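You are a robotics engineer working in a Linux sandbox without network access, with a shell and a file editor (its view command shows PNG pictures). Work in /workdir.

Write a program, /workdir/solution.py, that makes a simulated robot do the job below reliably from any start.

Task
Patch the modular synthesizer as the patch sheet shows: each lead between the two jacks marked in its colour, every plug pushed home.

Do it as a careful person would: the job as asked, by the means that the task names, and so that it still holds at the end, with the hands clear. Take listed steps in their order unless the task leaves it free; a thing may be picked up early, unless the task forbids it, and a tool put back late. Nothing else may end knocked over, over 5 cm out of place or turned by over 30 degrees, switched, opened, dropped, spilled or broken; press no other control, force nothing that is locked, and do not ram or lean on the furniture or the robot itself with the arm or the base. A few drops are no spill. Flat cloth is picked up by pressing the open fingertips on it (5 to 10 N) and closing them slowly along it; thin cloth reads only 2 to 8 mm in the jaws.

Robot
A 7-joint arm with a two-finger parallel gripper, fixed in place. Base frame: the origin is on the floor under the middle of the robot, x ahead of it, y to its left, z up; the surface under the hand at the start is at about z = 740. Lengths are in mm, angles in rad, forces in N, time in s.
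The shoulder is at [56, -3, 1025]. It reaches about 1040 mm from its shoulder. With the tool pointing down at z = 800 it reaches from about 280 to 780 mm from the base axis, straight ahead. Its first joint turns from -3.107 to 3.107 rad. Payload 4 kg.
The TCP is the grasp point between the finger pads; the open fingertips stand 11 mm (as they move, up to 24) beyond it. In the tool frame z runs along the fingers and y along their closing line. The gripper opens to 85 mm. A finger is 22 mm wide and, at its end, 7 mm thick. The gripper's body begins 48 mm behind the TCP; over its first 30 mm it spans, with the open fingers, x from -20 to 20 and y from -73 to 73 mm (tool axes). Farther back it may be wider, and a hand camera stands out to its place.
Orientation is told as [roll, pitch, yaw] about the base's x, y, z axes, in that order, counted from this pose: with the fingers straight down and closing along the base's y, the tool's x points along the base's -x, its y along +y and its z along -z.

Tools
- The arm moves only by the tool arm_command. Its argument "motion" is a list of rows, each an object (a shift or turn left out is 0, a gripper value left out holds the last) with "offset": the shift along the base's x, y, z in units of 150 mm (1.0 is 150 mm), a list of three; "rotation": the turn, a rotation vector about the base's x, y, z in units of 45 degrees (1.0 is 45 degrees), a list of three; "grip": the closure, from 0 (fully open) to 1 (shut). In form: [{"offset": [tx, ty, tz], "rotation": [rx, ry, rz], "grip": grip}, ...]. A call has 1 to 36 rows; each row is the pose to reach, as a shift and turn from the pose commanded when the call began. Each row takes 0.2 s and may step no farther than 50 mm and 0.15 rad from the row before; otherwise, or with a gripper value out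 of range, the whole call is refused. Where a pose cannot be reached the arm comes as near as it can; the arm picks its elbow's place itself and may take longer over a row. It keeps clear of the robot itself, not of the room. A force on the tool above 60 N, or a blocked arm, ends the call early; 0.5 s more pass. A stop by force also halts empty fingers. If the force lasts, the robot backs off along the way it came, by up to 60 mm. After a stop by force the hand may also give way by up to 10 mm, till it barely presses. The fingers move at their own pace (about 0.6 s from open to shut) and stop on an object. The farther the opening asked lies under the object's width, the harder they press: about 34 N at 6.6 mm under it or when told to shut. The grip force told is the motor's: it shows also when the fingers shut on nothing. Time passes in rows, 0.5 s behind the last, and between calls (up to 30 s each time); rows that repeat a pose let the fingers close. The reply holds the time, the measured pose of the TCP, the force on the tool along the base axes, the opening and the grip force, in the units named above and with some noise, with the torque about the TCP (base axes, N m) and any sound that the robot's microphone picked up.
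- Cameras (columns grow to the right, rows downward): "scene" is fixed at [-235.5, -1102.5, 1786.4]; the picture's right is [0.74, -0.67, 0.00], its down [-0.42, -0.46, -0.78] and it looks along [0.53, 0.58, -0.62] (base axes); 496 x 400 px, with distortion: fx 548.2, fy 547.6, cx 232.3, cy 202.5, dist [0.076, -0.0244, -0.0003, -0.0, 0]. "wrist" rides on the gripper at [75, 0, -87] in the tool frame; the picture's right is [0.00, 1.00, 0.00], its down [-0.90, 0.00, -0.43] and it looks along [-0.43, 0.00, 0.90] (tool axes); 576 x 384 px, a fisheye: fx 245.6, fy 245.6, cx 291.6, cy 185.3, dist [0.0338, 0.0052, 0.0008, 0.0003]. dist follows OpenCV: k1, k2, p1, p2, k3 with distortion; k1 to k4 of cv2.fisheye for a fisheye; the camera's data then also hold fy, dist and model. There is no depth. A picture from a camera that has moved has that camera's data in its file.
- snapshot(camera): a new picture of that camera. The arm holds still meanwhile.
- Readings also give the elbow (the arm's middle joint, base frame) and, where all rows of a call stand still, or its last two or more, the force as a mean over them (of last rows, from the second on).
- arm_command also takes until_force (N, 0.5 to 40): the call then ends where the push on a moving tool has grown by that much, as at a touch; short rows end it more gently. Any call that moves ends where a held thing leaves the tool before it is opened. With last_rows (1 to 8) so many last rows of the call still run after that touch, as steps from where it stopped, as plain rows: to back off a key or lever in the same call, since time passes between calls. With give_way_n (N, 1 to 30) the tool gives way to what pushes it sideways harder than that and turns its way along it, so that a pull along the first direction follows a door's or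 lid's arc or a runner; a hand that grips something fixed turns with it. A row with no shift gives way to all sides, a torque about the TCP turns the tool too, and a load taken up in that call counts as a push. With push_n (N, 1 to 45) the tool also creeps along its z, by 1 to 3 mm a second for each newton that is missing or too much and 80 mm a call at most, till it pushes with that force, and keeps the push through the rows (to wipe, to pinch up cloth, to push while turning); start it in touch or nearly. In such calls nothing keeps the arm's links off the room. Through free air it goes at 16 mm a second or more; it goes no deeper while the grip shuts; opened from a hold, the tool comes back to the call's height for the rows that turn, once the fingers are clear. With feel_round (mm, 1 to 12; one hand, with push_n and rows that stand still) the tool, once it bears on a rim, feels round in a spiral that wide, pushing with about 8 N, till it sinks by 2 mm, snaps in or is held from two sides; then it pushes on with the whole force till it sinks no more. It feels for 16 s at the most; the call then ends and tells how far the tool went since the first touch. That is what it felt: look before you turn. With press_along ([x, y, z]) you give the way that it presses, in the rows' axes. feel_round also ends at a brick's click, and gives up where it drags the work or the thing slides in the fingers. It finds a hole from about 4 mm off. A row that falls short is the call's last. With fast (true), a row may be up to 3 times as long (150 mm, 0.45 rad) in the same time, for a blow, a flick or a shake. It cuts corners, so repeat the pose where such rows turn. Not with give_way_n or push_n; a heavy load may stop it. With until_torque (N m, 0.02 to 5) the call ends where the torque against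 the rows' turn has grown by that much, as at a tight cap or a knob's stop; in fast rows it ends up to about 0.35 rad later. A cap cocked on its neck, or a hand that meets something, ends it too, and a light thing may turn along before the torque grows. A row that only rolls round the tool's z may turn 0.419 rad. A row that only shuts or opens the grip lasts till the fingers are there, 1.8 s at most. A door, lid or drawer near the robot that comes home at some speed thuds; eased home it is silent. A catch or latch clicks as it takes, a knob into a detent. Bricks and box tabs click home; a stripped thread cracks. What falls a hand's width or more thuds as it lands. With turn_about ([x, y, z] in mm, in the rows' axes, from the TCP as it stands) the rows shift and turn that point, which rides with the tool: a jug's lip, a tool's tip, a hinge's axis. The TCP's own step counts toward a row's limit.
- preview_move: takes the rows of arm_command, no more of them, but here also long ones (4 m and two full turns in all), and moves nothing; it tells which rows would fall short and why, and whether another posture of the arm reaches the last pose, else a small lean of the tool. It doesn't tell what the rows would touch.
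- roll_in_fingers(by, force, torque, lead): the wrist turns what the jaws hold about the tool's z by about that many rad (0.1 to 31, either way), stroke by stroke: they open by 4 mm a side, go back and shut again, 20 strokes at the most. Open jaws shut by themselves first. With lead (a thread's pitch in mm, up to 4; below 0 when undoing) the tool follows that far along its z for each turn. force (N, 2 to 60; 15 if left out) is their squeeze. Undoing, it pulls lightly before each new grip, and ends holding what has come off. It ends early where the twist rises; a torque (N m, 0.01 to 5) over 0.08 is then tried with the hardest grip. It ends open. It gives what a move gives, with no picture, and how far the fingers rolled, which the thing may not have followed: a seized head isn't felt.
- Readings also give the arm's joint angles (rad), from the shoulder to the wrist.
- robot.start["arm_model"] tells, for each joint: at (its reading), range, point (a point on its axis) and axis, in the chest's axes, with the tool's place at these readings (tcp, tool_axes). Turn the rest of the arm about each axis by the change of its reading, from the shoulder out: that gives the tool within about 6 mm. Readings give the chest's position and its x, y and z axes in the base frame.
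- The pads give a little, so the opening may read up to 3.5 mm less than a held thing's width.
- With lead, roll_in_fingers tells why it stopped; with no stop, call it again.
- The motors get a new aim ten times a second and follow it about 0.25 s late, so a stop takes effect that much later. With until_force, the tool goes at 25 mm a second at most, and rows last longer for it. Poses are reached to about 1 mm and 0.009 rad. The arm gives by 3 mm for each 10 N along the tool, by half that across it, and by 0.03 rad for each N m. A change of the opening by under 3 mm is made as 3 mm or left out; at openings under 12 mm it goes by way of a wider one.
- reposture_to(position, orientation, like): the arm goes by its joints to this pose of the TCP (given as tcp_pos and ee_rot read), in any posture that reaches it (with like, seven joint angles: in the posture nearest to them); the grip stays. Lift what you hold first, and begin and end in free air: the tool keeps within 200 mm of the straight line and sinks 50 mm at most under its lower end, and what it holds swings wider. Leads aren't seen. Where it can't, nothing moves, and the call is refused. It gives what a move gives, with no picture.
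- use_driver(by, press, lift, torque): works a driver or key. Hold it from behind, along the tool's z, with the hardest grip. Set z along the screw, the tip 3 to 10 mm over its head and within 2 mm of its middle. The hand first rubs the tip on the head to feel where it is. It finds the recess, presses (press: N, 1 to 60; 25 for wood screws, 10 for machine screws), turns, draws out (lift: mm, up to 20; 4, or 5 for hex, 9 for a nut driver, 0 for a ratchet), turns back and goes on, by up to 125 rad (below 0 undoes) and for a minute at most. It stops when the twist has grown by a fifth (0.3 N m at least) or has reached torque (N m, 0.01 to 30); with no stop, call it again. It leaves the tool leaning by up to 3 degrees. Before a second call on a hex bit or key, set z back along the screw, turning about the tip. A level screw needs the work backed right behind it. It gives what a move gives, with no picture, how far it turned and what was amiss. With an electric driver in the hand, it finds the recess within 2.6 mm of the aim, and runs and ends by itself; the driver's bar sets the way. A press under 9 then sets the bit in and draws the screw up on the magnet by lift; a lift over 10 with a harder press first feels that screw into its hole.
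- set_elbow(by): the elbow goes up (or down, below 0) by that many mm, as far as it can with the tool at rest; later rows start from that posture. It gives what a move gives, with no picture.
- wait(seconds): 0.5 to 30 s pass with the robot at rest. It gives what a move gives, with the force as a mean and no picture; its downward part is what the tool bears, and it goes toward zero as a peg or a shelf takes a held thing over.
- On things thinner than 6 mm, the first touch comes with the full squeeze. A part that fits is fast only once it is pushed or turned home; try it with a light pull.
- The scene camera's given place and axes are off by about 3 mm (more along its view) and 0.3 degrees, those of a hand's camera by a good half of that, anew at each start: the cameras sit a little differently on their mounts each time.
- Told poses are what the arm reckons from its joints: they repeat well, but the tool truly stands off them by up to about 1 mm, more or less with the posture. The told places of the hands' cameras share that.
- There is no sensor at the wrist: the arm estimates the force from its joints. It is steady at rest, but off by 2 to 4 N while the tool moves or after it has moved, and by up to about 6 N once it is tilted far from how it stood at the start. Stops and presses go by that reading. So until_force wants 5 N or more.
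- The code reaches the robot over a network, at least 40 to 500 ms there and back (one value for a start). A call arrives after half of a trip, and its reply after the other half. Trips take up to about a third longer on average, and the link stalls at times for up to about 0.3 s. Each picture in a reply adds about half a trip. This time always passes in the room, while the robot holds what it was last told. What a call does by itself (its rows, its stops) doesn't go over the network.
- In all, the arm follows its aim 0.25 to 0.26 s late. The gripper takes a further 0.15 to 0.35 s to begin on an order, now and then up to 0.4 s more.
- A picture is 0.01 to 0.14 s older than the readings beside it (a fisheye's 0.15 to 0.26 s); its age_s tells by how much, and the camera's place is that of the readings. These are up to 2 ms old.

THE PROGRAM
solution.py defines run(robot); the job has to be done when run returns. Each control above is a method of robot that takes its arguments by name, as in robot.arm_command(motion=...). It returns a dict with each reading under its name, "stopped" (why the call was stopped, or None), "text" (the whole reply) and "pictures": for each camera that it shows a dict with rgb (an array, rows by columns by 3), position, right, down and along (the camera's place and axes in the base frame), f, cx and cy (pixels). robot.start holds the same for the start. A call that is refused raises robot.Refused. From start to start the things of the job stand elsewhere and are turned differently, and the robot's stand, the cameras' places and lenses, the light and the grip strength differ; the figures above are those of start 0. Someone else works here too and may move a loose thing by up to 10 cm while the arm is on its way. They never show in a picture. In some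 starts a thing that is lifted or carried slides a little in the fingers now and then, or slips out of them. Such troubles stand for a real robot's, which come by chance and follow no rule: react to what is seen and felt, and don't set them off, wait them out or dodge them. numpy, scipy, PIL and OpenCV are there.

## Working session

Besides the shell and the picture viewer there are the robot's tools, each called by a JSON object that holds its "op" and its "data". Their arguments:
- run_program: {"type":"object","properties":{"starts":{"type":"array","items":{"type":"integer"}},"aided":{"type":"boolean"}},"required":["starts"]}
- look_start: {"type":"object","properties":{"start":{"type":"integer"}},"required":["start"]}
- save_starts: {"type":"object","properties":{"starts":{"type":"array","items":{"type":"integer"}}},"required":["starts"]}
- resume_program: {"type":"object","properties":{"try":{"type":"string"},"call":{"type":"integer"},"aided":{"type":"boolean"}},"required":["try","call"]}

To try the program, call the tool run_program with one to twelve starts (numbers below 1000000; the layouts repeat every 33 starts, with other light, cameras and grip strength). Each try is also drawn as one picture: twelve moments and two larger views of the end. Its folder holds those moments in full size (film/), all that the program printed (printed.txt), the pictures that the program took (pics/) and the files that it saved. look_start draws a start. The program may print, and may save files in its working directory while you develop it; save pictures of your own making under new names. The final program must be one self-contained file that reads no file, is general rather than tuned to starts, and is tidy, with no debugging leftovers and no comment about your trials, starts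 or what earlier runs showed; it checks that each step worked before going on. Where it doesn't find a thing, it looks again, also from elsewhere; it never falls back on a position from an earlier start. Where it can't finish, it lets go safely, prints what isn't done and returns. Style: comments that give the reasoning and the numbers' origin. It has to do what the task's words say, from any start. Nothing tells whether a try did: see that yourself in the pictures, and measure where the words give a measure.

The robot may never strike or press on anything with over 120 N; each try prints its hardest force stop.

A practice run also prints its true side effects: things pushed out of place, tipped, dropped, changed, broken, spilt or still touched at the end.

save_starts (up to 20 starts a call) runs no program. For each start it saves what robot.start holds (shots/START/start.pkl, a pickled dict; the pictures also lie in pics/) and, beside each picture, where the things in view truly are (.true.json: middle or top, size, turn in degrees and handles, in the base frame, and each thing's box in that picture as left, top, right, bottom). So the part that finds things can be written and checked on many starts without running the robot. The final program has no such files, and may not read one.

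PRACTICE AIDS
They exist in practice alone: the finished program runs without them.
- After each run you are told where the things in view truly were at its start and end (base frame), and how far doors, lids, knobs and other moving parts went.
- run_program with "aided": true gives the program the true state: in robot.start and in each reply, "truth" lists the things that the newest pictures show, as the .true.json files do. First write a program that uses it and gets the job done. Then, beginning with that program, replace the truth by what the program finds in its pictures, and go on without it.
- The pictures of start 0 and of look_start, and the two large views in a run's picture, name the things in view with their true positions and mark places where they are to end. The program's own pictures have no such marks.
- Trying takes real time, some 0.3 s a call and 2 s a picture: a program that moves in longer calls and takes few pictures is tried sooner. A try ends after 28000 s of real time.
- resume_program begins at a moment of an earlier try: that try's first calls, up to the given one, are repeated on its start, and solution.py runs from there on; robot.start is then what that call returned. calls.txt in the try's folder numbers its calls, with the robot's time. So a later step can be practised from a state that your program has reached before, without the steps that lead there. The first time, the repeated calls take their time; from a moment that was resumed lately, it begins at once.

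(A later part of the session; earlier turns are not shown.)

```bash
cd /workdir && sed -n 1,340p src/g_job.py
```

```text
# ---- The job ----------------------------------------------------------------------
TABLE_FRONT = 265.0     # the table reaches at least this far out from the panel
CARRY_Z = 905.0         # fingertips and plug pass 20 mm above the case
GRIP_AT = -3.0          # behind the barrel's middle: the pads then stop 6 mm short of the panel
TIP_AT = BARREL / 2 + PIN
TWIST, NOD = rad(6), rad(2)
PATIENCE = 4000.0       # seconds; the whole job takes about a quarter of this
OPENING = 18.0          # 3.5 mm to spare on each side of a barrel
STANDS_OUT = 4.5        # a plug that is home shows -1 to 3 mm of pin, one before its catch 7 mm
# Three viewpoints (u, d) round a place, not in one line, so that cables of any direction show their height.
STEREO = ((-115, 45), (0, -35), (115, 45))
# Where to look for a lost plug, as (u, d) on its own side: before the panel, then the boards.
SEARCH = ((50, 80), (290, -20), (420, 20), (280, 130), (-150, 80), (300, -130), (-340, -20))


class Grip:
    """The hand round a spot of a plug or cable, the fingertips `depth` below it.

    `tilt` counts from square to the spot's axis. `level` is the surface under it."""

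    def __init__(self, spot, level, tilt, depth):
        self.spot, self.level, self.tilt, self.depth = spot, level, tilt, depth
        self.pose = Pose(spot.middle - depth * UP, spot.heading, tilt - spot.pitch)
        # Leaning lowers one corner of the 22 mm wide fingertips, which meets a surface first.
        self.corner = 11 * np.sin(abs(self.pose.tilt))

    def at(self, spot):
        return Grip(spot, self.level, self.tilt, self.depth)


class Socket:
    """A held plug at a hole; `middle` is the barrel's middle in the tool frame."""

    def __init__(self, hole, heading, middle, tilt=0.0, roll=0.0):
        self.hole, self.heading, self.middle, self.tilt, self.roll = hole, heading, middle, tilt, roll
        self.inward = unit(heading)
        self.tip = middle + TIP_AT * np.array([np.cos(tilt), 0, np.sin(tilt)])

    def leaning(self, tilt, roll):
        return Socket(self.hole, self.heading, self.middle, tilt, roll)

    def pose(self, depth, twist=0.0, nod=0.0):
        """The hand's pose with the pin's tip so deep in the hole."""
        return Pose.placing(self.tip, self.hole + depth * self.inward, self.heading, self.tilt + nod, self.roll + twist)

    def depth(self, pose):
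        return (pose.point(self.tip) - self.hole) @ self.inward


class Job:
    def __init__(self, robot):
        self.robot, self.arm, self.bench = robot, Arm(robot), Bench()
        self.patch = {}         # jack: colour, as the sheet has it
        self.lying = {}         # colour: where its loose plugs were last seen
        self.errors = []        # where holes truly were, from where the camera put them
        self.in_vain = []       # places where a closer look or the fingers found nothing to hold
        self.lifts = 0          # how often the lead in work has been fished out
        self.taken = None       # the grip by which the held plug was taken up

    # -- Looking around --
    def find_case(self):
        """From the scene camera and the hand camera; failing that, from all round."""
        bench, arm = self.bench, self.arm
        pictures = self.robot.start["pictures"]
        scene, hand = View(pictures["scene"]), View(pictures["wrist"])
        found = bench.find_case(scene) or bench.find_case(hand)
        for bearing in rad([0, -50, 50, -25, 25]):
            if found:
                return
            arm.unwind(Pose(arm.shoulder + 400 * unit(bearing) + 45 * UP, bearing, rad(30)))
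            found = bench.find_case(arm.look()) or bench.find_case(arm.look("scene"))
        if not found:
            raise Trouble("the synthesizer was not found")

    def read_sheet(self):
        """Look beside and behind the case, from above the sheet's top, until its dots read."""
        arm, case = self.arm, self.bench.case
        for u, back in ((400, 290), (400, 370), (500, 320), (300, 320), (-400, 300), (0, 400)):
            target = case.point(u, -260, 1065)
            poses = (Pose(target - back * unit(heading), heading, rad(50))
                     for heading in case.heading + rad([0, -12, 12, -25, 25, -40, 40]))
            pose = next((pose for pose in poses if arm.reaches(pose) and arm.elbow_out(pose)), None)
            if pose is None:
                continue
            arm.unwind(pose)
            arm.move(hold=1)
            view = arm.look()
            _, sheet = sweep(view, SHEET, case.point(u, 0, 0), case.heading + rad(np.arange(-36, 37, 3)),
                             np.arange(-100, 420, 6), SHEET_LEAN)
            score, sheet = align(view, SHEET, sheet, 210, 745, 1040)
            log(f"sheet {score:.2f} {case.local([*sheet.xy, 740]).round()}")
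            self.patch = read_patch(view, sheet) if score > 0.65 else None
            if self.patch:
                self.bench.sheet = sheet
                return
        raise Trouble("the patch sheet could not be read")

    def look_down(self, point):
        """The leads round a point, seen from above it with the fingers out of the way."""
        arm, case, views = self.arm, self.bench.case, []
        eyes = [np.append(point[:2], 1035) + u * case.right - d * case.inward for u, d in STEREO]
        for eye in min(eyes, eyes[::-1], key=lambda eyes: np.linalg.norm(eyes[0] - arm.aim.tips)):
            arm.move(self.aloft(), Pose.placing(CAMERA_AT, eye, case.heading, rad(10)), opening=85, hold=1)
            views.append(arm.look())
        return Sight(views, self.bench, np.append(point[:2], 0) - 50 * case.inward, 190)

    def aloft(self):
        return self.arm.aim.at_height(max(CARRY_Z, self.arm.aim.tips[2]))

    def face_panel(self, u, **options):
        """Look down along the panel at `u`, and renew the case's place."""
        arm, bench = self.arm, self.bench
        for tilt, out, z in ((10, 125, CARRY_Z), (25, 150, CARRY_Z), (25, 150, 1000)):
            arm.move(self.aloft(), Pose(bench.case.point(u, out, z), bench.case.heading, rad(tilt)), hold=1, **options)
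            view, was = arm.look(), bench.case.xy
            if not (bench.track_case(view) or bench.find_case(view)):
                bench.find_case(arm.look("scene"))
            elif np.linalg.norm(bench.case.xy - was) < 25:      # else it was moved: look from the right place
                return view
        raise Trouble("the panel is not where it was")

    def survey(self):
        """Note where each lead lies, and how the hand camera sits: the known height of the
        plugs on the boards tells its error along its view, the fingers that to the side."""
        too_high, views = [], []
        for u in (-290, 320):
            sight = self.look_down(self.bench.case.point(u, -50, 0))
            views += sight.views
            for colour in TINTS:
                plugs = sight.plugs(colour)[:2]
                if plugs:
                    self.lying[colour] = np.mean([plug.middle for plug in plugs], 0)
                too_high += [plug.middle[2] - MAP_Z for plug in plugs if sight.level(plug) == BOARD_Z]
        ahead = np.clip(np.median(too_high), -7, 7) if len(too_high) > 3 else 0.0
        self.arm.mount = np.array([-fingers_off_centre(views), 0, ahead])
        log(f"mount {self.arm.mount.round(1)} of {len(too_high)}")

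    def anchors(self, colour):
        """The plugs of this colour that are in their jacks."""
        case = self.bench.case
        return [Spot(case.jack(k) - BARREL / 2 * case.inward, case.heading)
                for k, plugged in self.bench.plugged.items() if plugged == colour]

    def untried(self, spot):
        return all(spot.distance(place) > 12 for place in self.in_vain)

    def find_plugs(self, colour, search):
        """The loose plugs of this colour, the inner one first, and the sight that shows them."""
        case = self.bench.case

        def look(place):
            sight = self.look_down(place)
            plugs = filter(self.untried, sight.plugs(colour, np.arange(TABLE_Z + 4, TABLE_Z + 50, 3)))
            log("notes " + " ".join(f"{np.round(m[:-1], 2)} {case.local(m[-1].middle).round()} {np.degrees(m[-1].pitch):.0f}" for m in sight.notes[:3] if m[0] > 0.7 and m[2] < 0.6))
            return [sight.settled(plug) for plug in plugs][:2 - len(self.anchors(colour))], sight

        last = self.lying.get(colour, case.point(400, -50, 0))
        side = np.sign(case.local(last)[0])
        for place in [last] + [case.point(side * u, d, 0) for u, d in SEARCH if search]:
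            plugs, sight = look(place)
            if plugs and plugs[0].distance(place) > 120:        # a slanting view: look again from above
                plugs, sight = look(plugs[0].middle)
            if plugs:
                plugs.sort(key=lambda plug: abs(case.local(plug.middle)[0]))
                self.lying[colour] = np.mean([plug.middle for plug in plugs], 0)
                log(f"found {colour} " + " ".join(f"{case.local(p.middle).round()} h{np.degrees(wrap(p.heading - case.heading)):.0f} p{np.degrees(p.pitch):.0f}" for p in plugs))
                break
        return plugs, sight

    def gap(self, view, jack):
        """How much bare pin shows at a jack, or None where its plug is not in it."""
        outs = np.arange(30, -8, -0.25)
        ridge = self.bench.case.point(jack * PITCH + np.array([-2, 0, 2]), outs[:, None], jack_z(jack) + 5)
        end = barrel_end(view, self.patch[jack], ridge, outs < 14)
        barrel = tint(sample(view.rgb, view.pixel(ridge[outs > 14])))
        log(f"gap {jack} {None if end is None else outs[end]} {np.median(off_colour(barrel, self.patch[jack])):.2f}")
        return outs[end] - 1 if end is not None and np.median(off_colour(barrel, self.patch[jack])) < 0.18 else None

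    def slip(self, view, colour, middle, tilt):
        """How far the held plug's shoulder shows ahead of where it should be."""
        axis, up = np.array([np.cos(tilt), 0, np.sin(tilt)]), np.array([np.sin(tilt), 0, -np.cos(tilt)])
        along = np.arange(2, 26, 0.25)
        # The camera looks back at the shoulder. Its colour ends at the pin's root, where the pin may
        # mirror it, and 1.3 mm early at its shaded lower rim, where a cable behind may prolong it.
        slips = []
        for height, aside, early in ((2, 0.7, 0), (-4.4, 3.3, 1.3)):
            track = middle + height * up + along[:, None, None] * axis + np.outer([-aside, aside], [0, 1, 0])
            end = barrel_end(view, colour, view.tcp + track @ view.tool_axes.T)
            slips.append(np.inf if end is None else along[end] + early - BARREL / 2)
        return min(slips, key=abs)

    # -- Planning --
    def order(self):
        """The jacks in the order of work, lead by lead.

        Beside one upper plug the fingers can lean away to reach a lower jack; between
        two they cannot. Leads nearer the case go first, so that none is drawn over another."""
        place = {colour: self.bench.case.local(point)[0] for colour, point in self.lying.items()}
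        place = {colour: place.get(colour, 500.0) for colour in TINTS}
        # Of a lead's two jacks, the one nearer its board comes first: the free end is dragged less.
        jacks = {colour: sorted((k for k in self.patch if self.patch[k] == colour),
                                key=lambda k: -k * place[colour]) for colour in TINTS}

        def cost(colours):
            turn = {k: i for i, k in enumerate(k for colour in colours for k in jacks[colour])}
            hemmed = [sum(turn.get(k + step, 99) < turn[k] for step in (-1, 1)) for k in turn if k % 2 == 0]
            crossed = sum(place[a] / place[b] > 1 for a, b in combinations(colours, 2))
            swaps = sum(place[a] * place[b] < 0 for a, b in zip(colours, colours[1:]))
            return 100 * hemmed.count(2) + 1.5 * hemmed.count(1) + crossed + 0.1 * swaps

        return [k for colour in min(permutations(TINTS), key=cost) for k in jacks[colour]]

    def hems_in(self, jack):
        """Whether a plug in this jack would leave a lower jack that still wants one between two upper plugs."""
        waiting = set(self.patch) - set(self.bench.plugged)
        return jack % 2 and any(jack + step in waiting and jack + 2 * step in self.bench.plugged for step in (-1, 1))

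    def has_room(self, spot, sight, colour, width):
        """Whether the fingers would take in no other lead here, and come down on none within `width`."""
        def strip(right, left):
            return spot.point(*mesh(-12, 12, right, left))

        pads, low = np.concatenate([strip(9, width), strip(-width, -9)]), spot.middle[2] - 12
        return not (sight.cluttered(strip(-9, 9), low, set(TINTS) - {colour}) or sight.cluttered(pads, low, TINTS))

    def fits(self, pose, margin):
        return self.arm.reaches(pose) and all(
            self.bench.clearance(pose.raised(by), OPENING) > margin for by in (0, 45, 90))

    def plan_grip(self, plug, sight, colour, fussy=True, margin=7):
        """The wrist leans back by 10 degrees, since it has to clear the panel later.
        More lean lifts the pads off a lying plug, so it is a last resort."""
        spot = plug.shifted(GRIP_AT)
        on_board = sight.on_board(spot.point(*mesh(-14, 14, -18, 18))) > 0.02
        if not -0.4 < plug.pitch < 0.6 or fussy and not self.has_room(spot, sight, colour, 19):
            return None
        for tilt in (10,) if fussy else (10, 15):
            grip = Grip(spot, sight.level(plug), rad(tilt), 9)
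            # The pads must reach 2.5 mm past the axis before a corner meets the surface.
            if spot.middle[2] - grip.corner - (BOARD_Z if on_board else TABLE_Z) > 2.5 and self.fits(grip.pose, margin):
                return grip
        return None

    def plan_pinches(self, spot, sight, colour, width=19):
        """The grips by which a cable can be pinched at this spot."""
        flat = Spot(spot.middle, spot.heading)
        stepped = spot.middle[2] < BOARD_Z + 3 and 0.02 < sight.on_board(flat.point(*mesh(-14, 14, -18, 18))) < 0.9
        if stepped or abs(spot.pitch) > 0.8 or not self.untried(spot) or not self.has_room(flat, sight, colour, width):
            return []
        grips = (Grip(flat, sight.level(flat), rad(tilt), 8) for tilt in (5, -8, 18))
        return [grip for grip in grips if self.fits(grip.pose.at_height(max(grip.pose.tips[2], grip.level)), 10)]

    def plan_drag(self, plug, sight, colour):
        """Where to pinch the plug's cable, where to draw it, and where the plug will then lie; or None."""
        case, anchors = self.bench.case, self.anchors(colour)
        moored = set(self.bench.plugged.values()) - {colour}
        options = [(length + 0.5 * abs(turn) + index, grip, rad(turn), length, 5 * index)
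                   for index, spot in list(enumerate(sight.cable(colour, plug, 200)))[5::3]
                   if spot.middle[2] < MAP_Z + 20       # pulling an arch down would kink it
                   for grip in self.plan_pinches(spot, sight, colour)
                   for turn in (0, 12, -12, 25, -25, 45, -45, 70, -70, 100, -100) for length in range(45, 220, 15)]
        tried = {}
        for _, grip, turn, length, used in sorted(options, key=lambda option: option[0]):
            start = Spot([*grip.spot.middle[:2], MAP_Z], grip.spot.heading + turn)
            end = start.point(-length)
            if case.local(end)[1] > TABLE_FRONT - 25 or any(
                    np.linalg.norm(end - anchor.point(-22)) > LEAD - used - 30 for anchor in anchors):
                continue
            # The plug trails the pinch like a drawbar.
            bar, trailing = plug.distance(start.middle), plug.middle
            for pinch in np.linspace(start.middle, end, 12):
                heading = np.arctan2(*(trailing - pinch)[1::-1])
                trailing = pinch + bar * unit(heading)
            if plug.distance(trailing) < 30:    # a shorter way is lost as the cable springs back
                continue
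            key = (*(trailing[:2] / 6).round(), round(heading / 0.15))
            if key not in tried:
                tried[key] = self.plan_grip(sight.settled(Spot(trailing - 8 * UP, heading)), sight, colour, margin=16)
            if tried[key] and not sight.cluttered(start.point(*mesh(-length - 12, 0, -12, 12)), TABLE_Z, moored):
                drawn = Pose(end, heading, grip.tilt)
                if self.fits(drawn, 10) and self.fits(drawn.shifted((start.middle - end) / 2), 8):
                    return grip, drawn, trailing
        return None

    def plan_lift(self, cable, sight, colour):
        """How to fish a lead out from among others, as (grip, way through the air), or None.

        `cable` lists spots with their distance from the loose plug. The pinched cable is lifted
        until its plug clears the others, swung out beside the case, and laid down backward."""
        case, anchors = self.bench.case, self.anchors(colour)
        wanted, swing = ((50, 35), (110, 80), (30, 0))[self.lifts % 3]      # never twice the same way
        for width, (used, spot) in product((19, 10), sorted(cable, key=lambda item: abs(item[0] - wanted))):
            grips = self.plan_pinches(spot, sight, colour, width) if 15 < used < 230 else []
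            if not grips:
                continue
            pinch = grips[0].pose
            u, d, z = case.local(anchors[0].point(-22) if anchors else pinch.tips)
            side, hang, slack = np.sign(u) or 1, used + BOOT + BARREL + PIN, LEAD - used - 35
            high, heading = min(HIGH_Z + hang, z + 0.8 * slack, 1000), case.heading - side * rad(swing)
            way = [pinch.raised(30), pinch.shifted(-max(0, 90 - case.local(pinch.tips)[1]) * case.inward).at_height(high)]
            for height in (high, min(BOARD_Z + hang, high)):
                span = np.sqrt(max(slack ** 2 - (90 - d) ** 2 - (height - z) ** 2, 0))
                way.append(Pose(case.point(np.clip(u + side * span, -290, 290), 90, height), heading))
            return grips[0], way + [way[-1].shifted(-min(0.7 * hang, 100) * unit(heading)).at_height(765 + 0.1 * used)]
        return None

    # -- Handling --
    def hover(self, grip):
        arm, pose = self.arm, grip.pose.raised(grip.depth + 37)
        if np.linalg.norm(arm.aim.tips - pose.tips) > 20:
            arm.move(self.aloft(), pose.at_height(CARRY_Z), opening=OPENING)
        arm.move(pose, step=22, hold=1, opening=OPENING)

    def touch_down(self, grip):
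        """Lower the open fingers past the grip; returns the height at which they are stopped, or None."""
        arm = self.arm
        arm.move(grip.pose.raised(grip.depth + 23), grip.pose.raised(grip.depth + 6), step=12)
        lowest = max(grip.pose.tips[2] - 9, TABLE_Z - 4)
        return arm.pose.tips[2] if arm.move(grip.pose.at_height(lowest), step=3, until_force=7) else None

    def pinch(self, grip):
        arm = self.arm
        self.hover(grip)
        touch = self.touch_down(grip) or TABLE_Z
        # Closing brings the fingertips half a millimetre lower.
        arm.move(grip.pose.at_height(max(touch + 0.5, grip.pose.tips[2])))
        arm.move(opening=0)
        log(f"pinched {arm.width} at {self.bench.case.local(grip.spot.middle).round()} touch {touch:.1f}")
        if not 1 < arm.width < 4.8:
            self.in_vain.append(grip.spot.middle)
            raise Trouble(f"the fingers closed to {arm.width:.1f} mm, not on one cable")

    def drag(self, grip, drawn):
        log(f"drag to {self.bench.case.local(drawn.tips).round()}")
        self.pinch(grip)
        self.arm.move(self.arm.aim.raised(6), drawn, step=14)
        self.let_go()

    def fish_out(self, colour, plugs, sight):
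        """Lift a lead whose plug is hidden or hemmed in out into the open; true if it was moved."""
```

```bash
cd /workdir && sed -n 341,660p src/g_job.py
```

```text
        case, anchors = self.bench.case, self.anchors(colour)
        cable = [(5 * i, spot) for plug in plugs for i, spot in enumerate(sight.cable(colour, plug, 200))]
        plan = self.plan_lift(cable, sight, colour)
        if plan is None and anchors:
            sight = self.look_down(anchors[0].point(-80))
            cable = [(LEAD - 5 * i, Spot(spot.middle, spot.heading + np.pi, -spot.pitch))
                     for i, spot in enumerate(sight.cable(colour, anchors[0], LEAD))]
            plan = self.plan_lift(cable, sight, colour)
        if plan is None:
            return False
        grip, way = plan
        log("fish " + " ".join(str(case.local(pose.tips).round()) for pose in way))
        self.lifts += 1
        self.pinch(grip)
        self.lying[colour] = way[-2].tips
        if self.arm.move(*way, step=20, until_force=10):
            self.in_vain.append(grip.spot.middle)
            raise Trouble(f"the {colour} lead is caught")
        self.let_go()
        return True

    def aim_at(self, plug, grip, colour):
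        """Hover over the plug, and set the grip by a close look."""
        for _ in range(3):
            self.hover(grip)
            close = Sight([self.arm.look()], self.bench, plug.middle, 40)
            seen = [other for other in close.plugs(colour, plug.middle[2:], plug.pitch)
                    if other.distance(plug.middle) < 14 and abs(wrap(other.heading - plug.heading)) < 0.4]
            if not seen:
                self.in_vain.append(plug.middle)
                break
            moved, plug = seen[0].distance(plug.middle), seen[0]
            log(f"hover moved {moved:.1f} m{close.notes[0][0]:.2f}")
            grip = grip.at(plug.shifted(GRIP_AT))
            if not self.fits(grip.pose, 3):
                raise Trouble(f"no room for the hand at the {colour} plug")
            if moved < 7:
                return grip
        raise Trouble(f"the {colour} plug is not where it was seen")

    def pick(self, grip):
        """Take the plug; returns its middle in the tool frame."""
        arm, plug = self.arm, grip.spot.shifted(-GRIP_AT)
        touch = self.touch_down(grip) or TABLE_Z
        # Touch tells the surface's height better than sight does.
        rise = touch - grip.corner - grip.level
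        if plug.underside() > grip.level + 1 or rise > 2.5 or rise < -2.5 and touch > TABLE_Z + grip.corner + 2.5:
            rise = 0.0
        if touch > grip.spot.middle[2] + rise - 2:
            raise Trouble("a finger came down on something")
        arm.move(grip.pose.at_height(max(touch + 0.5, grip.pose.tips[2])))
        arm.move(opening=0)
        if not self.holds_plug():
            raise Trouble(f"the fingers closed to {arm.width:.1f} mm, not on one plug")
        middle = (plug.middle + rise * UP - arm.pose.tcp) @ arm.pose.axes
        log(f"picked w={arm.width} touch {touch:.1f} r {rise:.1f} m {middle.round(1)} tilt {np.degrees(grip.tilt):.0f}")
        return middle * [1, 0, 1]

    def carry(self, grip):
        """Up, then out from beside the case, so that the cable does not wrap round its corner."""
        case, up = self.bench.case, grip.pose.at_height(CARRY_Z)
        self.arm.move(up, up.shifted(-max(0, 50 - case.local(up.tips)[1]) * case.inward), step=30)

    def lean(self, socket, tilts):
        """Set the hand's lean at the jack so that it has room for a twist to either side."""
        def room(lean):
            poses = [socket.leaning(*lean).pose(PIN, twist) for twist in (-TWIST, TWIST)]
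            if not all(self.arm.reaches(pose) for pose in poses):
                return -1
            return min(3, *(self.bench.clearance(pose, 15) for pose in poses))

        lean = max(product(tilts, rad([0, 5, -5, 15, -15, 20, -20, 25, -25])), key=room)
        log(f"room {room(lean):.1f} lean {np.degrees(lean).round()}")
        if room(lean) < 1:
            raise Trouble("no room for the fingers at the jack")
        return socket.leaning(*lean)

    def socket(self, jack, middle):
        hole = self.bench.case.jack(jack) + (np.median(self.errors, 0) if self.errors else 0)
        return Socket(hole, self.bench.case.heading, middle)

    def insert(self, jack, grip, middle):
        """Bring the held plug into its jack; true if it was heard to snap home."""
        arm, colour = self.arm, self.patch[jack]
        self.carry(grip)
        for spiral in (5, 8):
            view = self.face_panel(110 * np.sign(self.bench.case.local(grip.spot.middle)[0]), step=30)
            slip = self.slip(view, colour, middle, grip.tilt)
            log(f"slip {slip:.1f} w={arm.width}")
            if not self.holds_plug() or abs(slip) > 4:
                raise Trouble(f"the {colour} plug has slipped in the fingers")
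            socket = self.socket(jack, middle + slip * np.array([np.cos(grip.tilt), 0, np.sin(grip.tilt)]))
            socket = self.lean(socket, [grip.tilt])
            arm.move(socket.pose(-45).at_height(CARRY_Z), socket.pose(-10).at_height(CARRY_Z - 15), step=30)
            if arm.move(socket.pose(-10), socket.pose(-5), step=5, hold=1, until_force=14):
                arm.move(socket.pose(-10).at_height(CARRY_Z), step=20)
                raise Trouble("the hand met something before the jack")
            rest = arm.force
            # The case slides from about 13 N on, so the hole is sought with less.
            arm.move(push_n=9, feel_round=spiral, press_along=socket.inward.tolist())
            depth = socket.depth(arm.pose)
            log(f"felt {jack} depth {depth:.1f} off {((arm.pose.point(socket.tip) - self.bench.case.jack(jack)) @ self.bench.case.axes.T).round(1)} {arm.heard}")
            if not self.holds_plug():
                raise Trouble(f"the {colour} plug has left the fingers")
            if depth > 5:
                socket.hole = arm.pose.point(socket.tip) - depth * socket.inward
                snapped = self.seat(socket, rest)
                if snapped:
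                    self.errors.append(socket.hole - self.bench.case.jack(jack))
                if snapped or self.stuck(socket):
                    self.release(jack)
                    return snapped
            arm.move(socket.pose(-10), socket.pose(-10).at_height(CARRY_Z), step=12)
        raise Trouble(f"the {colour} plug did not find its jack")

    def stuck(self, socket):
        """Draw the plug out gently; true, with the hand back in place, if the jack holds on to it."""
        here = self.arm.aim
        held = self.arm.move(socket.pose(-10), step=1.5, until_force=7)
        log(f"stuck {held}")
        if held:
            self.arm.move(here, step=3)
        return bool(held)

    def regrip(self, jack, gap):
        """Take hold of a plug that stands out of its jack by `gap`, and seat it."""
        arm = self.arm
        self.bench.plugged.pop(jack, None)
        # In the air the pads can reach well past the barrel's axis.
        socket = self.lean(self.socket(jack, np.array([-GRIP_AT, 0, FINGERTIP - 4])), rad([10, 30, 50]))
        pose = socket.pose(PIN - gap)
        above = pose.shifted(-45 * pose.axes[:, 2])
        arm.move(self.aloft(), above.at_height(max(CARRY_Z, above.tips[2])), opening=17)
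        if arm.move(above, pose, step=5, hold=1, until_force=10):
            raise Trouble("the hand met something at the jack")
        rest = arm.force
        arm.move(opening=0)
        if not self.holds_plug():
            raise Trouble(f"the fingers closed to {arm.width:.1f} mm, not on one plug")
        self.seat(socket, rest)
        self.release(jack)

    def seat(self, socket, rest):
        """Twist the plug to and fro under a steady push until it snaps home; true if it did.

        Friction on the pin can hold more than the case's feet do, and the twist
        takes it away. The arm is the spring (about 6 mm to 10 N), so the case can
        never be pushed farther than the arm is sent."""
        arm, start = self.arm, socket.depth(self.arm.pose)

        def twist(swings, ahead):
            phases = np.arange(1, 6 * swings + 1) * np.pi / 3
            arm.move(*(socket.pose(start, TWIST * np.sin(phase), NOD * np.sin(phase * 2 / 3) * (swings > 1))
                       .shifted(ahead) for phase in phases), hold=1)
            log(f"seat ahead {(ahead @ self.bench.case.axes.T).round(1)} F {((arm.force - rest) @ self.bench.case.axes.T).round(1)} depth {socket.depth(arm.pose):.1f} {arm.heard}")

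        def toward(push):
            """The shift that brings the push to so many newtons, with no side force."""
            return np.clip(0.5 * (arm.force - rest + push * socket.inward), -3, 3)

        ahead = 7.5 * (socket.inward + 0.25 * UP)       # a level push also bears down, by about this share
        for push in (11, 12, 13, 14, 15):
            if "snap" in arm.heard or socket.depth(arm.pose) > PIN + 4:
                break
            twist(3, ahead)
            ahead += toward(9 if "snap" in arm.heard else push)
        snapped = "snap" in arm.heard
        if snapped:
            twist(1, ahead)     # the catch takes before the shoulder touches
        arm.move(socket.pose(socket.depth(arm.pose)))
        return snapped

    def release(self, jack):
        """Let go of a plug in its jack, and draw the fingers back along themselves."""
        arm = self.arm
        self.bench.plugged[jack], self.taken = self.patch[jack], None
        arm.move(opening=15)
        arm.move(arm.aim.shifted(-60 * arm.aim.axes[:, 2]), step=20)

    def holds_plug(self):
        return 8.5 < self.arm.width < 12.5

    def put_back(self, grip):
        """Lay a held plug down where it came from; there was room for the fingers there."""
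        arm, case = self.arm, self.bench.case
        aloft = self.aloft()
        arm.move(aloft, aloft.shifted(-max(0, 70 - case.local(aloft.tips)[1]) * case.inward),
                 grip.pose.at_height(CARRY_Z), grip.pose.raised(30), step=25)
        arm.move(grip.pose.raised(6), step=4, until_force=7)

    def let_go(self):
        self.arm.move(opening=max(OPENING, self.arm.opening))
        self.arm.move(self.aloft(), step=25)

    def recover(self):
        """Empty the hand and lift it; each step is tried even if the one before failed."""
        steps = [self.let_go, self.let_go]
        if self.taken and self.holds_plug():
            steps.insert(0, partial(self.put_back, self.taken))
        self.taken = None
        for step in steps:
            with suppress(Trouble):
                step()

    def tidy_posture(self):
        """Long sweeps wind the arm's first and third joints against each other."""
        arm, case = self.arm, self.bench.case
        if abs(arm.joints[2]) > 1.2 or abs(arm.joints[6] - arm.twist(arm.pose)) > 1.2:
            pose = Pose(case.point(case.local(arm.aim.tips)[0] / 2, 0, 1000), case.heading)
            arm.move(self.aloft(), arm.aim.at_height(1000))
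            arm.unwind(pose)

    # -- The whole --
    def mend(self, jack):
        """Look at a jack and push its plug home if it stands out; true where a plug is home."""
        for pushes in range(3):
            # A cable may hide the plug from one side.
            gaps = (self.gap(self.face_panel(jack * PITCH + aside), jack) for aside in (0, 25, -25))
            gap = next((gap for gap in gaps if gap is not None), None)
            if gap is None:
                self.bench.plugged.pop(jack, None)
                return False
            self.bench.plugged[jack] = self.patch[jack]
            if gap < STANDS_OUT:
                return True
            if pushes < 2:
                self.regrip(jack, gap)
        raise Trouble(f"the {self.patch[jack]} plug does not go home")

    def fetch(self, colour, stir):
        """A loose plug's grip. The lead is first moved into the open where needed, or where `stir` asks."""
        for moves in range(5):
            plugs, sight = self.find_plugs(colour, search=moves == 0)
            for plug in plugs:
                grip = None if stir and not moves else self.plan_grip(plug, sight, colour)
                if grip:
                    return self.aim_at(plug, grip, colour)
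                plan = self.plan_drag(plug, sight, colour) if moves < 4 else None
                if plan:
                    self.lying[colour] = plan[2]
                    self.drag(*plan[:2])
                    break
            else:
                if moves > 2 or not self.fish_out(colour, plugs, sight):
                    break
        for plug in plugs:
            grip = self.plan_grip(plug, sight, colour, fussy=False)
            if grip:
                return self.aim_at(plug, grip, colour)
        self.in_vain.clear()
        raise Trouble(f"no way to take a loose {colour} plug" if plugs else f"no loose {colour} plug was found")

    def plug_in(self, jack, look_first):
        """One plug, from the table into its jack, in up to six tries."""
        case, colour = self.bench.case, self.patch[jack]
        self.in_vain, self.lifts = [], 0
        for failures in range(6):
            if self.arm.reply["t"] > PATIENCE:
                return
            try:
                self.tidy_posture()
                if look_first and self.mend(jack):
                    return
                grip = self.fetch(colour, stir=failures in (2, 4))
                middle = self.pick(grip)
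                self.taken, look_first = grip, True     # a try that fails now may leave the plug in the jack
                if self.insert(jack, grip, middle):
                    # Plugging one end draws the other to about here.
                    self.lying[colour] = case.point(240 * np.sign(case.local(grip.spot.middle)[0]), 50, 0)
                    return
            except Trouble as trouble:
                print(f"{colour} lead, jack {jack + 8} from the left: {trouble}")
                log(f"TROUBLE {trouble}")
                self.recover()

    def unfinished(self):
        """The jacks whose plugs do not show home. From straight above, no plug hides another."""
        jacks = []
        for middle in (-5, 0, 5):
            view = self.face_panel(middle * PITCH, opening=85)
            gaps = {k: self.gap(view, k) for k in self.patch if abs(k - middle) <= 2}
            jacks += [k for k, gap in gaps.items() if gap is None or gap > STANDS_OUT]
        return [k for k in self.order() if k in jacks]

    def patch_all(self):
        """Do the whole job; returns the jacks that are left undone."""
        self.find_case()
        self.read_sheet()
        case = self.bench.case
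        self.arm.unwind(Pose(case.point(0, 40, 1040), case.heading))
        self.face_panel(-110)
        self.survey()
        self.face_panel(110)
        left = self.order()
        log(left)
        for again in range(4):
            for jack in left:
                if again == 3 or not self.hems_in(jack):
                    log(f"==== jack {jack} {self.patch[jack]}")
                    self.plug_in(jack, look_first=again > 0)
            log("==== check")
            left = self.unfinished()
            if not left:
                break
        return left


def run(robot):
    job = Job(robot)
    try:
        left = [f"{job.patch[k]} plug in jack {k + 8} from the left" for k in job.patch_all()]
        print("Not seen home: " + ", ".join(left) if left else "All 14 plugs are home.")
    except Trouble as trouble:
        print(f"Stopped with {len(job.bench.plugged)} of 14 plugs in their jacks: {trouble}")
        job.recover()
    with suppress(Trouble):
        job.arm.move(job.arm.aim.at_height(max(1000, job.arm.aim.tips[2])))
```

```bash
cd /workdir && cat ed.py t4.py && sed -n 1,80p mv.py && cat src/c1_case.py src/c2_sheet.py && nproc
```

```text
def sub(path,a,b):
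    s=open(path).read(); assert s.count(a)==1,(path,a[:60],s.count(a)); open(path,'w').write(s.replace(a,b))
def between(path,a,b,new):
    s=open(path).read(); i=s.index(a); j=s.index(b,i) if b else len(s); open(path,'w').write(s[:i]+new+s[j:])
from mv import *
import sys
subs=eval(sys.argv[1])
for name in sys.argv[2:] or SETS:
    V,b,P,cols=load(name)
    b.sheet=Upright(*b.case.point(400,-150,0)[:2],b.case.heading,SHEET_LEAN)
    for sub in subs:
      S=Sight([V[i] for i in sub],b,P,190)
      for c in cols:
        t=time.time()
        F=S.plugs(c,np.arange(744,790,3.)); t=time.time()-t
        N=[]
        for m in S.notes:
            if all(m[-1].distance(n[-1].middle)>6 for n in N): N.append(m)
        print(name,c,sub,'%.1fs'%t,' | '.join('%s%s %s h%.0f p%.1f'%('*'*(m[-1] in F),np.round(m[:-1],2),b.case.local(m[-1].middle).round(1),np.degrees(wrap(m[-1].heading-b.case.heading)),np.degrees(m[-1].pitch)) for m in N[:3]))
from lib import *
BGR={'red':(0,0,255),'pink':(200,150,255),'yellow':(0,220,220),'orange':(0,128,255),'green':(0,200,0),'blue':(255,80,0),'purple':(200,0,160)}
def paint(g,only=None):
    im=np.zeros(g.rgb.shape,np.float32)+60*g.board[...,None]+20*g.seen[...,None]
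    for c in BGR:
        if only in (None,c): im+=(g.share[c]*np.where(g.share[c]>.6,1,.5))[...,None]*np.array(BGR[c])
    return im.clip(0,255).astype(np.uint8)
SETS={ # name: run, first index, case, target, colours, plugged
 'near':('017_start64',0,(464.5,-213.0,-1.78),(72,60),['green'],{6:'green'}),
 'board64':('017_start64',7,(464.5,-213.0,-1.78),(330,-60),['blue','purple','orange'],{6:'green'}),
 'pitch':('018_start45',0,(293.4,-393.2,-41.62),(182,149),['purple'],{6:'green',4:'green',2:'blue',-2:'blue',5:'purple'}),
 'board45':('018_start45',7,(293.4,-393.2,-41.62),(410,-50),['orange'],{}),
 'thicket':('019_start102',0,(392.9,363.4,47.19),(-15,90),['orange'],{6:'green',4:'green',2:'blue',-2:'blue',5:'purple',0:'purple',3:'orange'}),
 'bright':('020_start35',0,(513.1,-421.4,-45.65),(400,-50),['orange'],{}),
 'left35':('020_start35',7,(513.1,-421.4,-45.65),(-290,-50),['red','yellow','pink'],{}),
 'arch35':('020_start35',14,(513.1,-421.4,-45.65),(40,110),['green','blue','purple'],{6:'green',4:'green',2:'blue',-2:'blue',5:'purple',0:'purple'}),
}
def load(name):
    run,i,(x,y,h),t,cols,pl=SETS[name]
    fs=sorted(glob.glob(f'runs/{run}/pics/*_wrist.png'))
    n={'017':14,'018':14,'019':6,'020':21}[run[:3]]
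    fs=fs[-n:][i:i+7]
    if n==6: fs=fs[:3]+[fs[0]]+fs[3:]
    b=Bench(); b.case=Upright(x,y,rad(h)); b.plugged=pl
    return [View(loadpic(f)) for f in fs],b,b.case.point(*t,0),cols
# ---- Finding the synthesizer --------------------------------------------------
class Upright:
    """Frame of an upright or leaning face: u to the right, d out of it, v up along it."""

    def __init__(self, x, y, heading, lean=0.0):
        self.xy, self.heading, self.lean = np.array([x, y]), heading, lean
        self.inward = unit(heading)
        self.right = unit(heading - np.pi / 2)
        slope = np.cos(lean) * UP + np.sin(lean) * self.inward
        self.axes = np.array([self.right, np.cross(self.right, slope), slope])
        # v counts so that it equals the height z on an upright face.
        self.origin = np.array([x, y, TABLE_Z]) - TABLE_Z * slope

    def point(self, u, d, v):
        return self.origin + np.stack(np.broadcast_arrays(u, d, v), -1) @ self.axes

    def local(self, points):
        return (np.asarray(points) - self.origin) @ self.axes.T

    def jack(self, k):
        return self.point(k * PITCH, 0, jack_z(k))


class Drawing:
    """A flat print as relative brightness, two pixels to the millimetre."""

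    def __init__(self, half_width, bottom, top, shade):
        self.left, self.top = -half_width, top
        self.image = np.full((round(2 * (top - bottom)), round(4 * half_width)), shade, np.float32)
        self.u, self.v = np.meshgrid(self.left + (np.arange(self.image.shape[1]) + 0.5) / 2,
                                     top - (np.arange(self.image.shape[0]) + 0.5) / 2)

    def _paint(self, inside, shade):
        cover = np.clip(0.5 + 2 * inside, 0, 1)
        self.image += (cover * (shade - self.image)).astype(np.float32)

    def box(self, u, v, half_width, half_height, shade):
        self._paint(np.minimum(half_width - abs(self.u - u), half_height - abs(self.v - v)), shade)

    def disc(self, u, v, radius, shade):
        self._paint(radius - np.hypot(self.u - u, self.v - v), shade)

    def index(self, u, v):
        return np.stack([2 * (u - self.left) - 0.5, 2 * (self.top - v) - 0.5], -1)


def draw_panel():
    """The front panel; lettering is drawn as bars of its mean shade."""
    panel = Drawing(CASE_HALF, 745, CASE_TOP + 8, 0.45)
    panel.box(0, 815, 160, CASE_TOP - 815, 0.22)
    for module, title in enumerate((22, 22, 22, 19, 22)):
        u, shade = 64 * (module - 2), 0.82 if module % 2 else 1.0
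        panel.box(u, 816.6, 31.7, 64.2, shade)
        panel.box(u, 871.3, title, 2.7 if module < 3 else 3.7, 0.62 * shade)
        for side in (-15, 15):
            panel.disc(u + side, KNOB_Z, 10, 0.2)
    for k in JACKS:
        u, z = k * PITCH, jack_z(k)
        if k in OUTPUT_JACKS:
            panel.box(u, z + 4.1, 10.3, 13.4, 0.24)
        panel.box(u, z + 12.2, 9, 2.2, 0.5 if k in OUTPUT_JACKS else 0.6)
        panel.disc(u, z, 5.4, 0.75)
        panel.disc(u, z, 2.7, 0.2)
    return panel


def sweep(view, drawing, centre, headings, distances, lean=0.0, cell=4.0):
    """Best match of a drawing that stands on the table, as (correlation, frame).

    For every heading and distance from `centre`, the picture is laid onto that
    plane and the drawing is slid along it."""
    focal, size = view.focal[0], 900
    lens = np.array([[focal, 0, size / 2], [0, focal, size / 2], [0, 0, 1]])
    x, y = np.meshgrid(np.arange(size), np.arange(size))
    where = view.pixel(view.pos + np.dstack([x, y, np.ones_like(x)]) @ (view.axes @ np.linalg.inv(lens)).T)
    clear = view.clear.astype(np.float32)
    detail = blur(view.grey, 0.8) - blur(view.grey * clear, 9) / (blur(clear, 9) + 1e-3)
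    pinhole = sample(detail * clear, where)
    small = cv2.resize(np.log(blur(drawing.image, cell)), None, fx=0.5 / cell, fy=0.5 / cell,
                       interpolation=cv2.INTER_AREA)
    small -= blur(small, 5)
    span, best = 700.0, (-1.0, None)
    for heading in headings:
        for distance in distances:
            face = Upright(*(centre + distance * unit(heading))[:2], heading, lean)
            corner = face.point(-span + cell / 2, 0, drawing.top - cell / 2)
            to_picture = lens @ view.axes.T @ np.column_stack(
                [cell * face.axes[0], -cell * face.axes[2], corner - view.pos])
            if face.local(view.pos)[1] < 20:
                continue
            strip = cv2.warpPerspective(pinhole, to_picture, (int(2 * span / cell), len(small)),
                                        flags=cv2.INTER_LINEAR | cv2.WARP_INVERSE_MAP)
            strip[:, to_picture[2, 0] * np.arange(strip.shape[1]) + to_picture[2, 2] < 20] = 0
            strip[::2] += 0.02      # keeps the correlation of blank stretches near zero
            scores = cv2.matchTemplate(strip, small, cv2.TM_CCOEFF_NORMED)[0]
            at = int(scores.argmax())
            if scores[at] > best[0]:
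                middle = face.point(-span + at * cell - drawing.left, 0, TABLE_Z)
                best = (float(scores[at]), Upright(middle[0], middle[1], heading, lean))
    return best


def align(view, drawing, face, half_width, bottom, top, usable=None, blurs=(3.0, 1.5, 0.7)):
    """Refine a face's place from one picture; returns (correlation, frame).

    For the distant scene camera, a free shift in height takes up the error of its mounting."""
    rays = view.ray(view.grid)
    state = np.zeros(4)

    def moved(p):
        return Upright(*(face.xy + p[0] * face.right[:2] + p[1] * face.inward[:2]),
                       face.heading + p[2] / 150, face.lean)

    def hits(p, rays):
        frame = moved(p)
        eye, along = frame.local(view.pos + p[3] * UP), rays @ frame.axes.T
        reach = -eye[1] / np.minimum(along[..., 1], -1e-3)
        return eye[0] + reach * along[..., 0], eye[2] + reach * along[..., 2]

    score = 0.0
    for sigma in blurs:
        u, v = hits(state, rays)
        inside = (abs(u) < half_width) & (v > bottom) & (v < top) & (view.clear > 0)
        if usable is not None:
            inside &= usable
        if inside.sum() < 600:
            return 0.0, face
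        # Blur the drawing as the lens and our own smoothing blur the picture.
        spread = np.hypot(sigma, 0.8)
        steps = [np.median(np.hypot(*np.gradient(c))[inside]) for c in (u, v)]
        model = blur(np.log(blur(drawing.image, 1.6 * steps[0], 1.6 * steps[1])),
                     2 * sigma * steps[0], 2 * sigma * steps[1])
        thin = slice(None, None, max(1, int(inside.sum() * spread / 6000)))
        seen, used = blur(view.grey, sigma)[inside][thin], rays[inside][thin]
        a, b = u[inside][thin] / half_width, (v[inside][thin] - bottom) / (top - bottom)
        light = np.linalg.qr(np.column_stack([a ** i * b ** j for i in range(5) for j in range(2)]))[0]
        seen = seen - light @ (light.T @ seen)

        def expected(p):
            shade = sample(model, drawing.index(*hits(p, used)), cv2.BORDER_REPLICATE)
            return shade - light @ (light.T @ shade)

        def misfit(p):
            shade = expected(p)
            gain = max(shade @ seen / (shade @ shade + 1e-9), 0.3)
            return np.append(seen - gain * shade, (5.0 if view.fisheye else 0.05) * p[3])

        def slopes(p):
            return np.column_stack([misfit(p + h) - misfit(p - h) for h in 0.25 * np.eye(4)]) / 0.5

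        state = least_squares(misfit, state, slopes, loss="soft_l1", f_scale=0.1, max_nfev=12, xtol=1e-3).x
        score = float(np.corrcoef(expected(state), seen)[0, 1])
    return score, moved(state)


PANEL = draw_panel()


# ---- The patch sheet --------------------------------------------------------------
# A 427 x 305 mm card that leans back by 30 degrees and shows the panel at 1.25 : 1.
SHEET_HALF, SHEET_TOP, SHEET_LEAN, SHEET_SCALE = 213.5, 1045.0, rad(30), 1.25


def on_sheet(u, z):
    """Where the sheet draws this point of the panel."""
    return SHEET_SCALE * u, 926.3 + SHEET_SCALE * (z - LOW_Z)


def draw_sheet():
    """The sheet's print without its colours."""
    sheet = Drawing(SHEET_HALF, TABLE_Z, SHEET_TOP, 0.9)
    sheet.box(-59, 1029, 137, 6.5, 0.62)
    sheet.box(0, 934, 201, 81.5, 0.35)
    for module in range(-2, 3):
        sheet.box(80 * module, 934, 39.5, 79.5, 0.9 if module % 2 else 1.0)
        sheet.box(80 * module, 1001.6, 27, 4, 0.68)
        for side in (-15, 15):
            sheet.disc(*on_sheet(64 * module + side, KNOB_Z), 12, 0.25)
    for k in JACKS:
        u, v = on_sheet(k * PITCH, jack_z(k))
        if k in OUTPUT_JACKS:
            sheet.box(u, v + 5.2, 13.2, 16.5, 0.3)
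        sheet.disc(u, v, 8.3, 0.55)
    for line in range(7):
        for u, half_width in ((-176.5, 19), (-128, 23), (-38, 51), (44, 6), (124, 55)):
            sheet.box(u, 840.5 - 14.5 * line, half_width, 4.5, 0.55)
    return sheet


SHEET = draw_sheet()


def read_patch(view, sheet):
    """{jack: colour} from the sheet's dots, or None where they do not all read clearly."""
    def mean_tint(u, z):
        u, v = on_sheet(u, z)
        spot = sheet.point(u + np.array([0, 3.5, -3.5, 0, 0]), 0, v + np.array([0, 0, 0, 3.5, -3.5]))
        return tint(sample(view.rgb, view.pixel(spot))).mean(0) if view.sees(spot).all() else np.full(2, 9.0)

    paper = np.median([mean_tint(64 * module, 790) for module in range(-2, 3)], 0)
    dots = np.array([mean_tint(k * PITCH, jack_z(k)) for k in JACKS]) - paper + GREY
    ends = list(TINTS) * 2
    misfit = np.column_stack([off_colour(dots, colour) for colour in ends])
    rows, cols = linear_sum_assignment(misfit)
    read_patch.m = misfit[rows, cols]
    if (misfit[rows, cols] > np.minimum(0.25, misfit[rows].min(1) + 0.05)).any():
        return None
    return {JACKS[row]: ends[col] for row, col in zip(rows, cols)}


2
```

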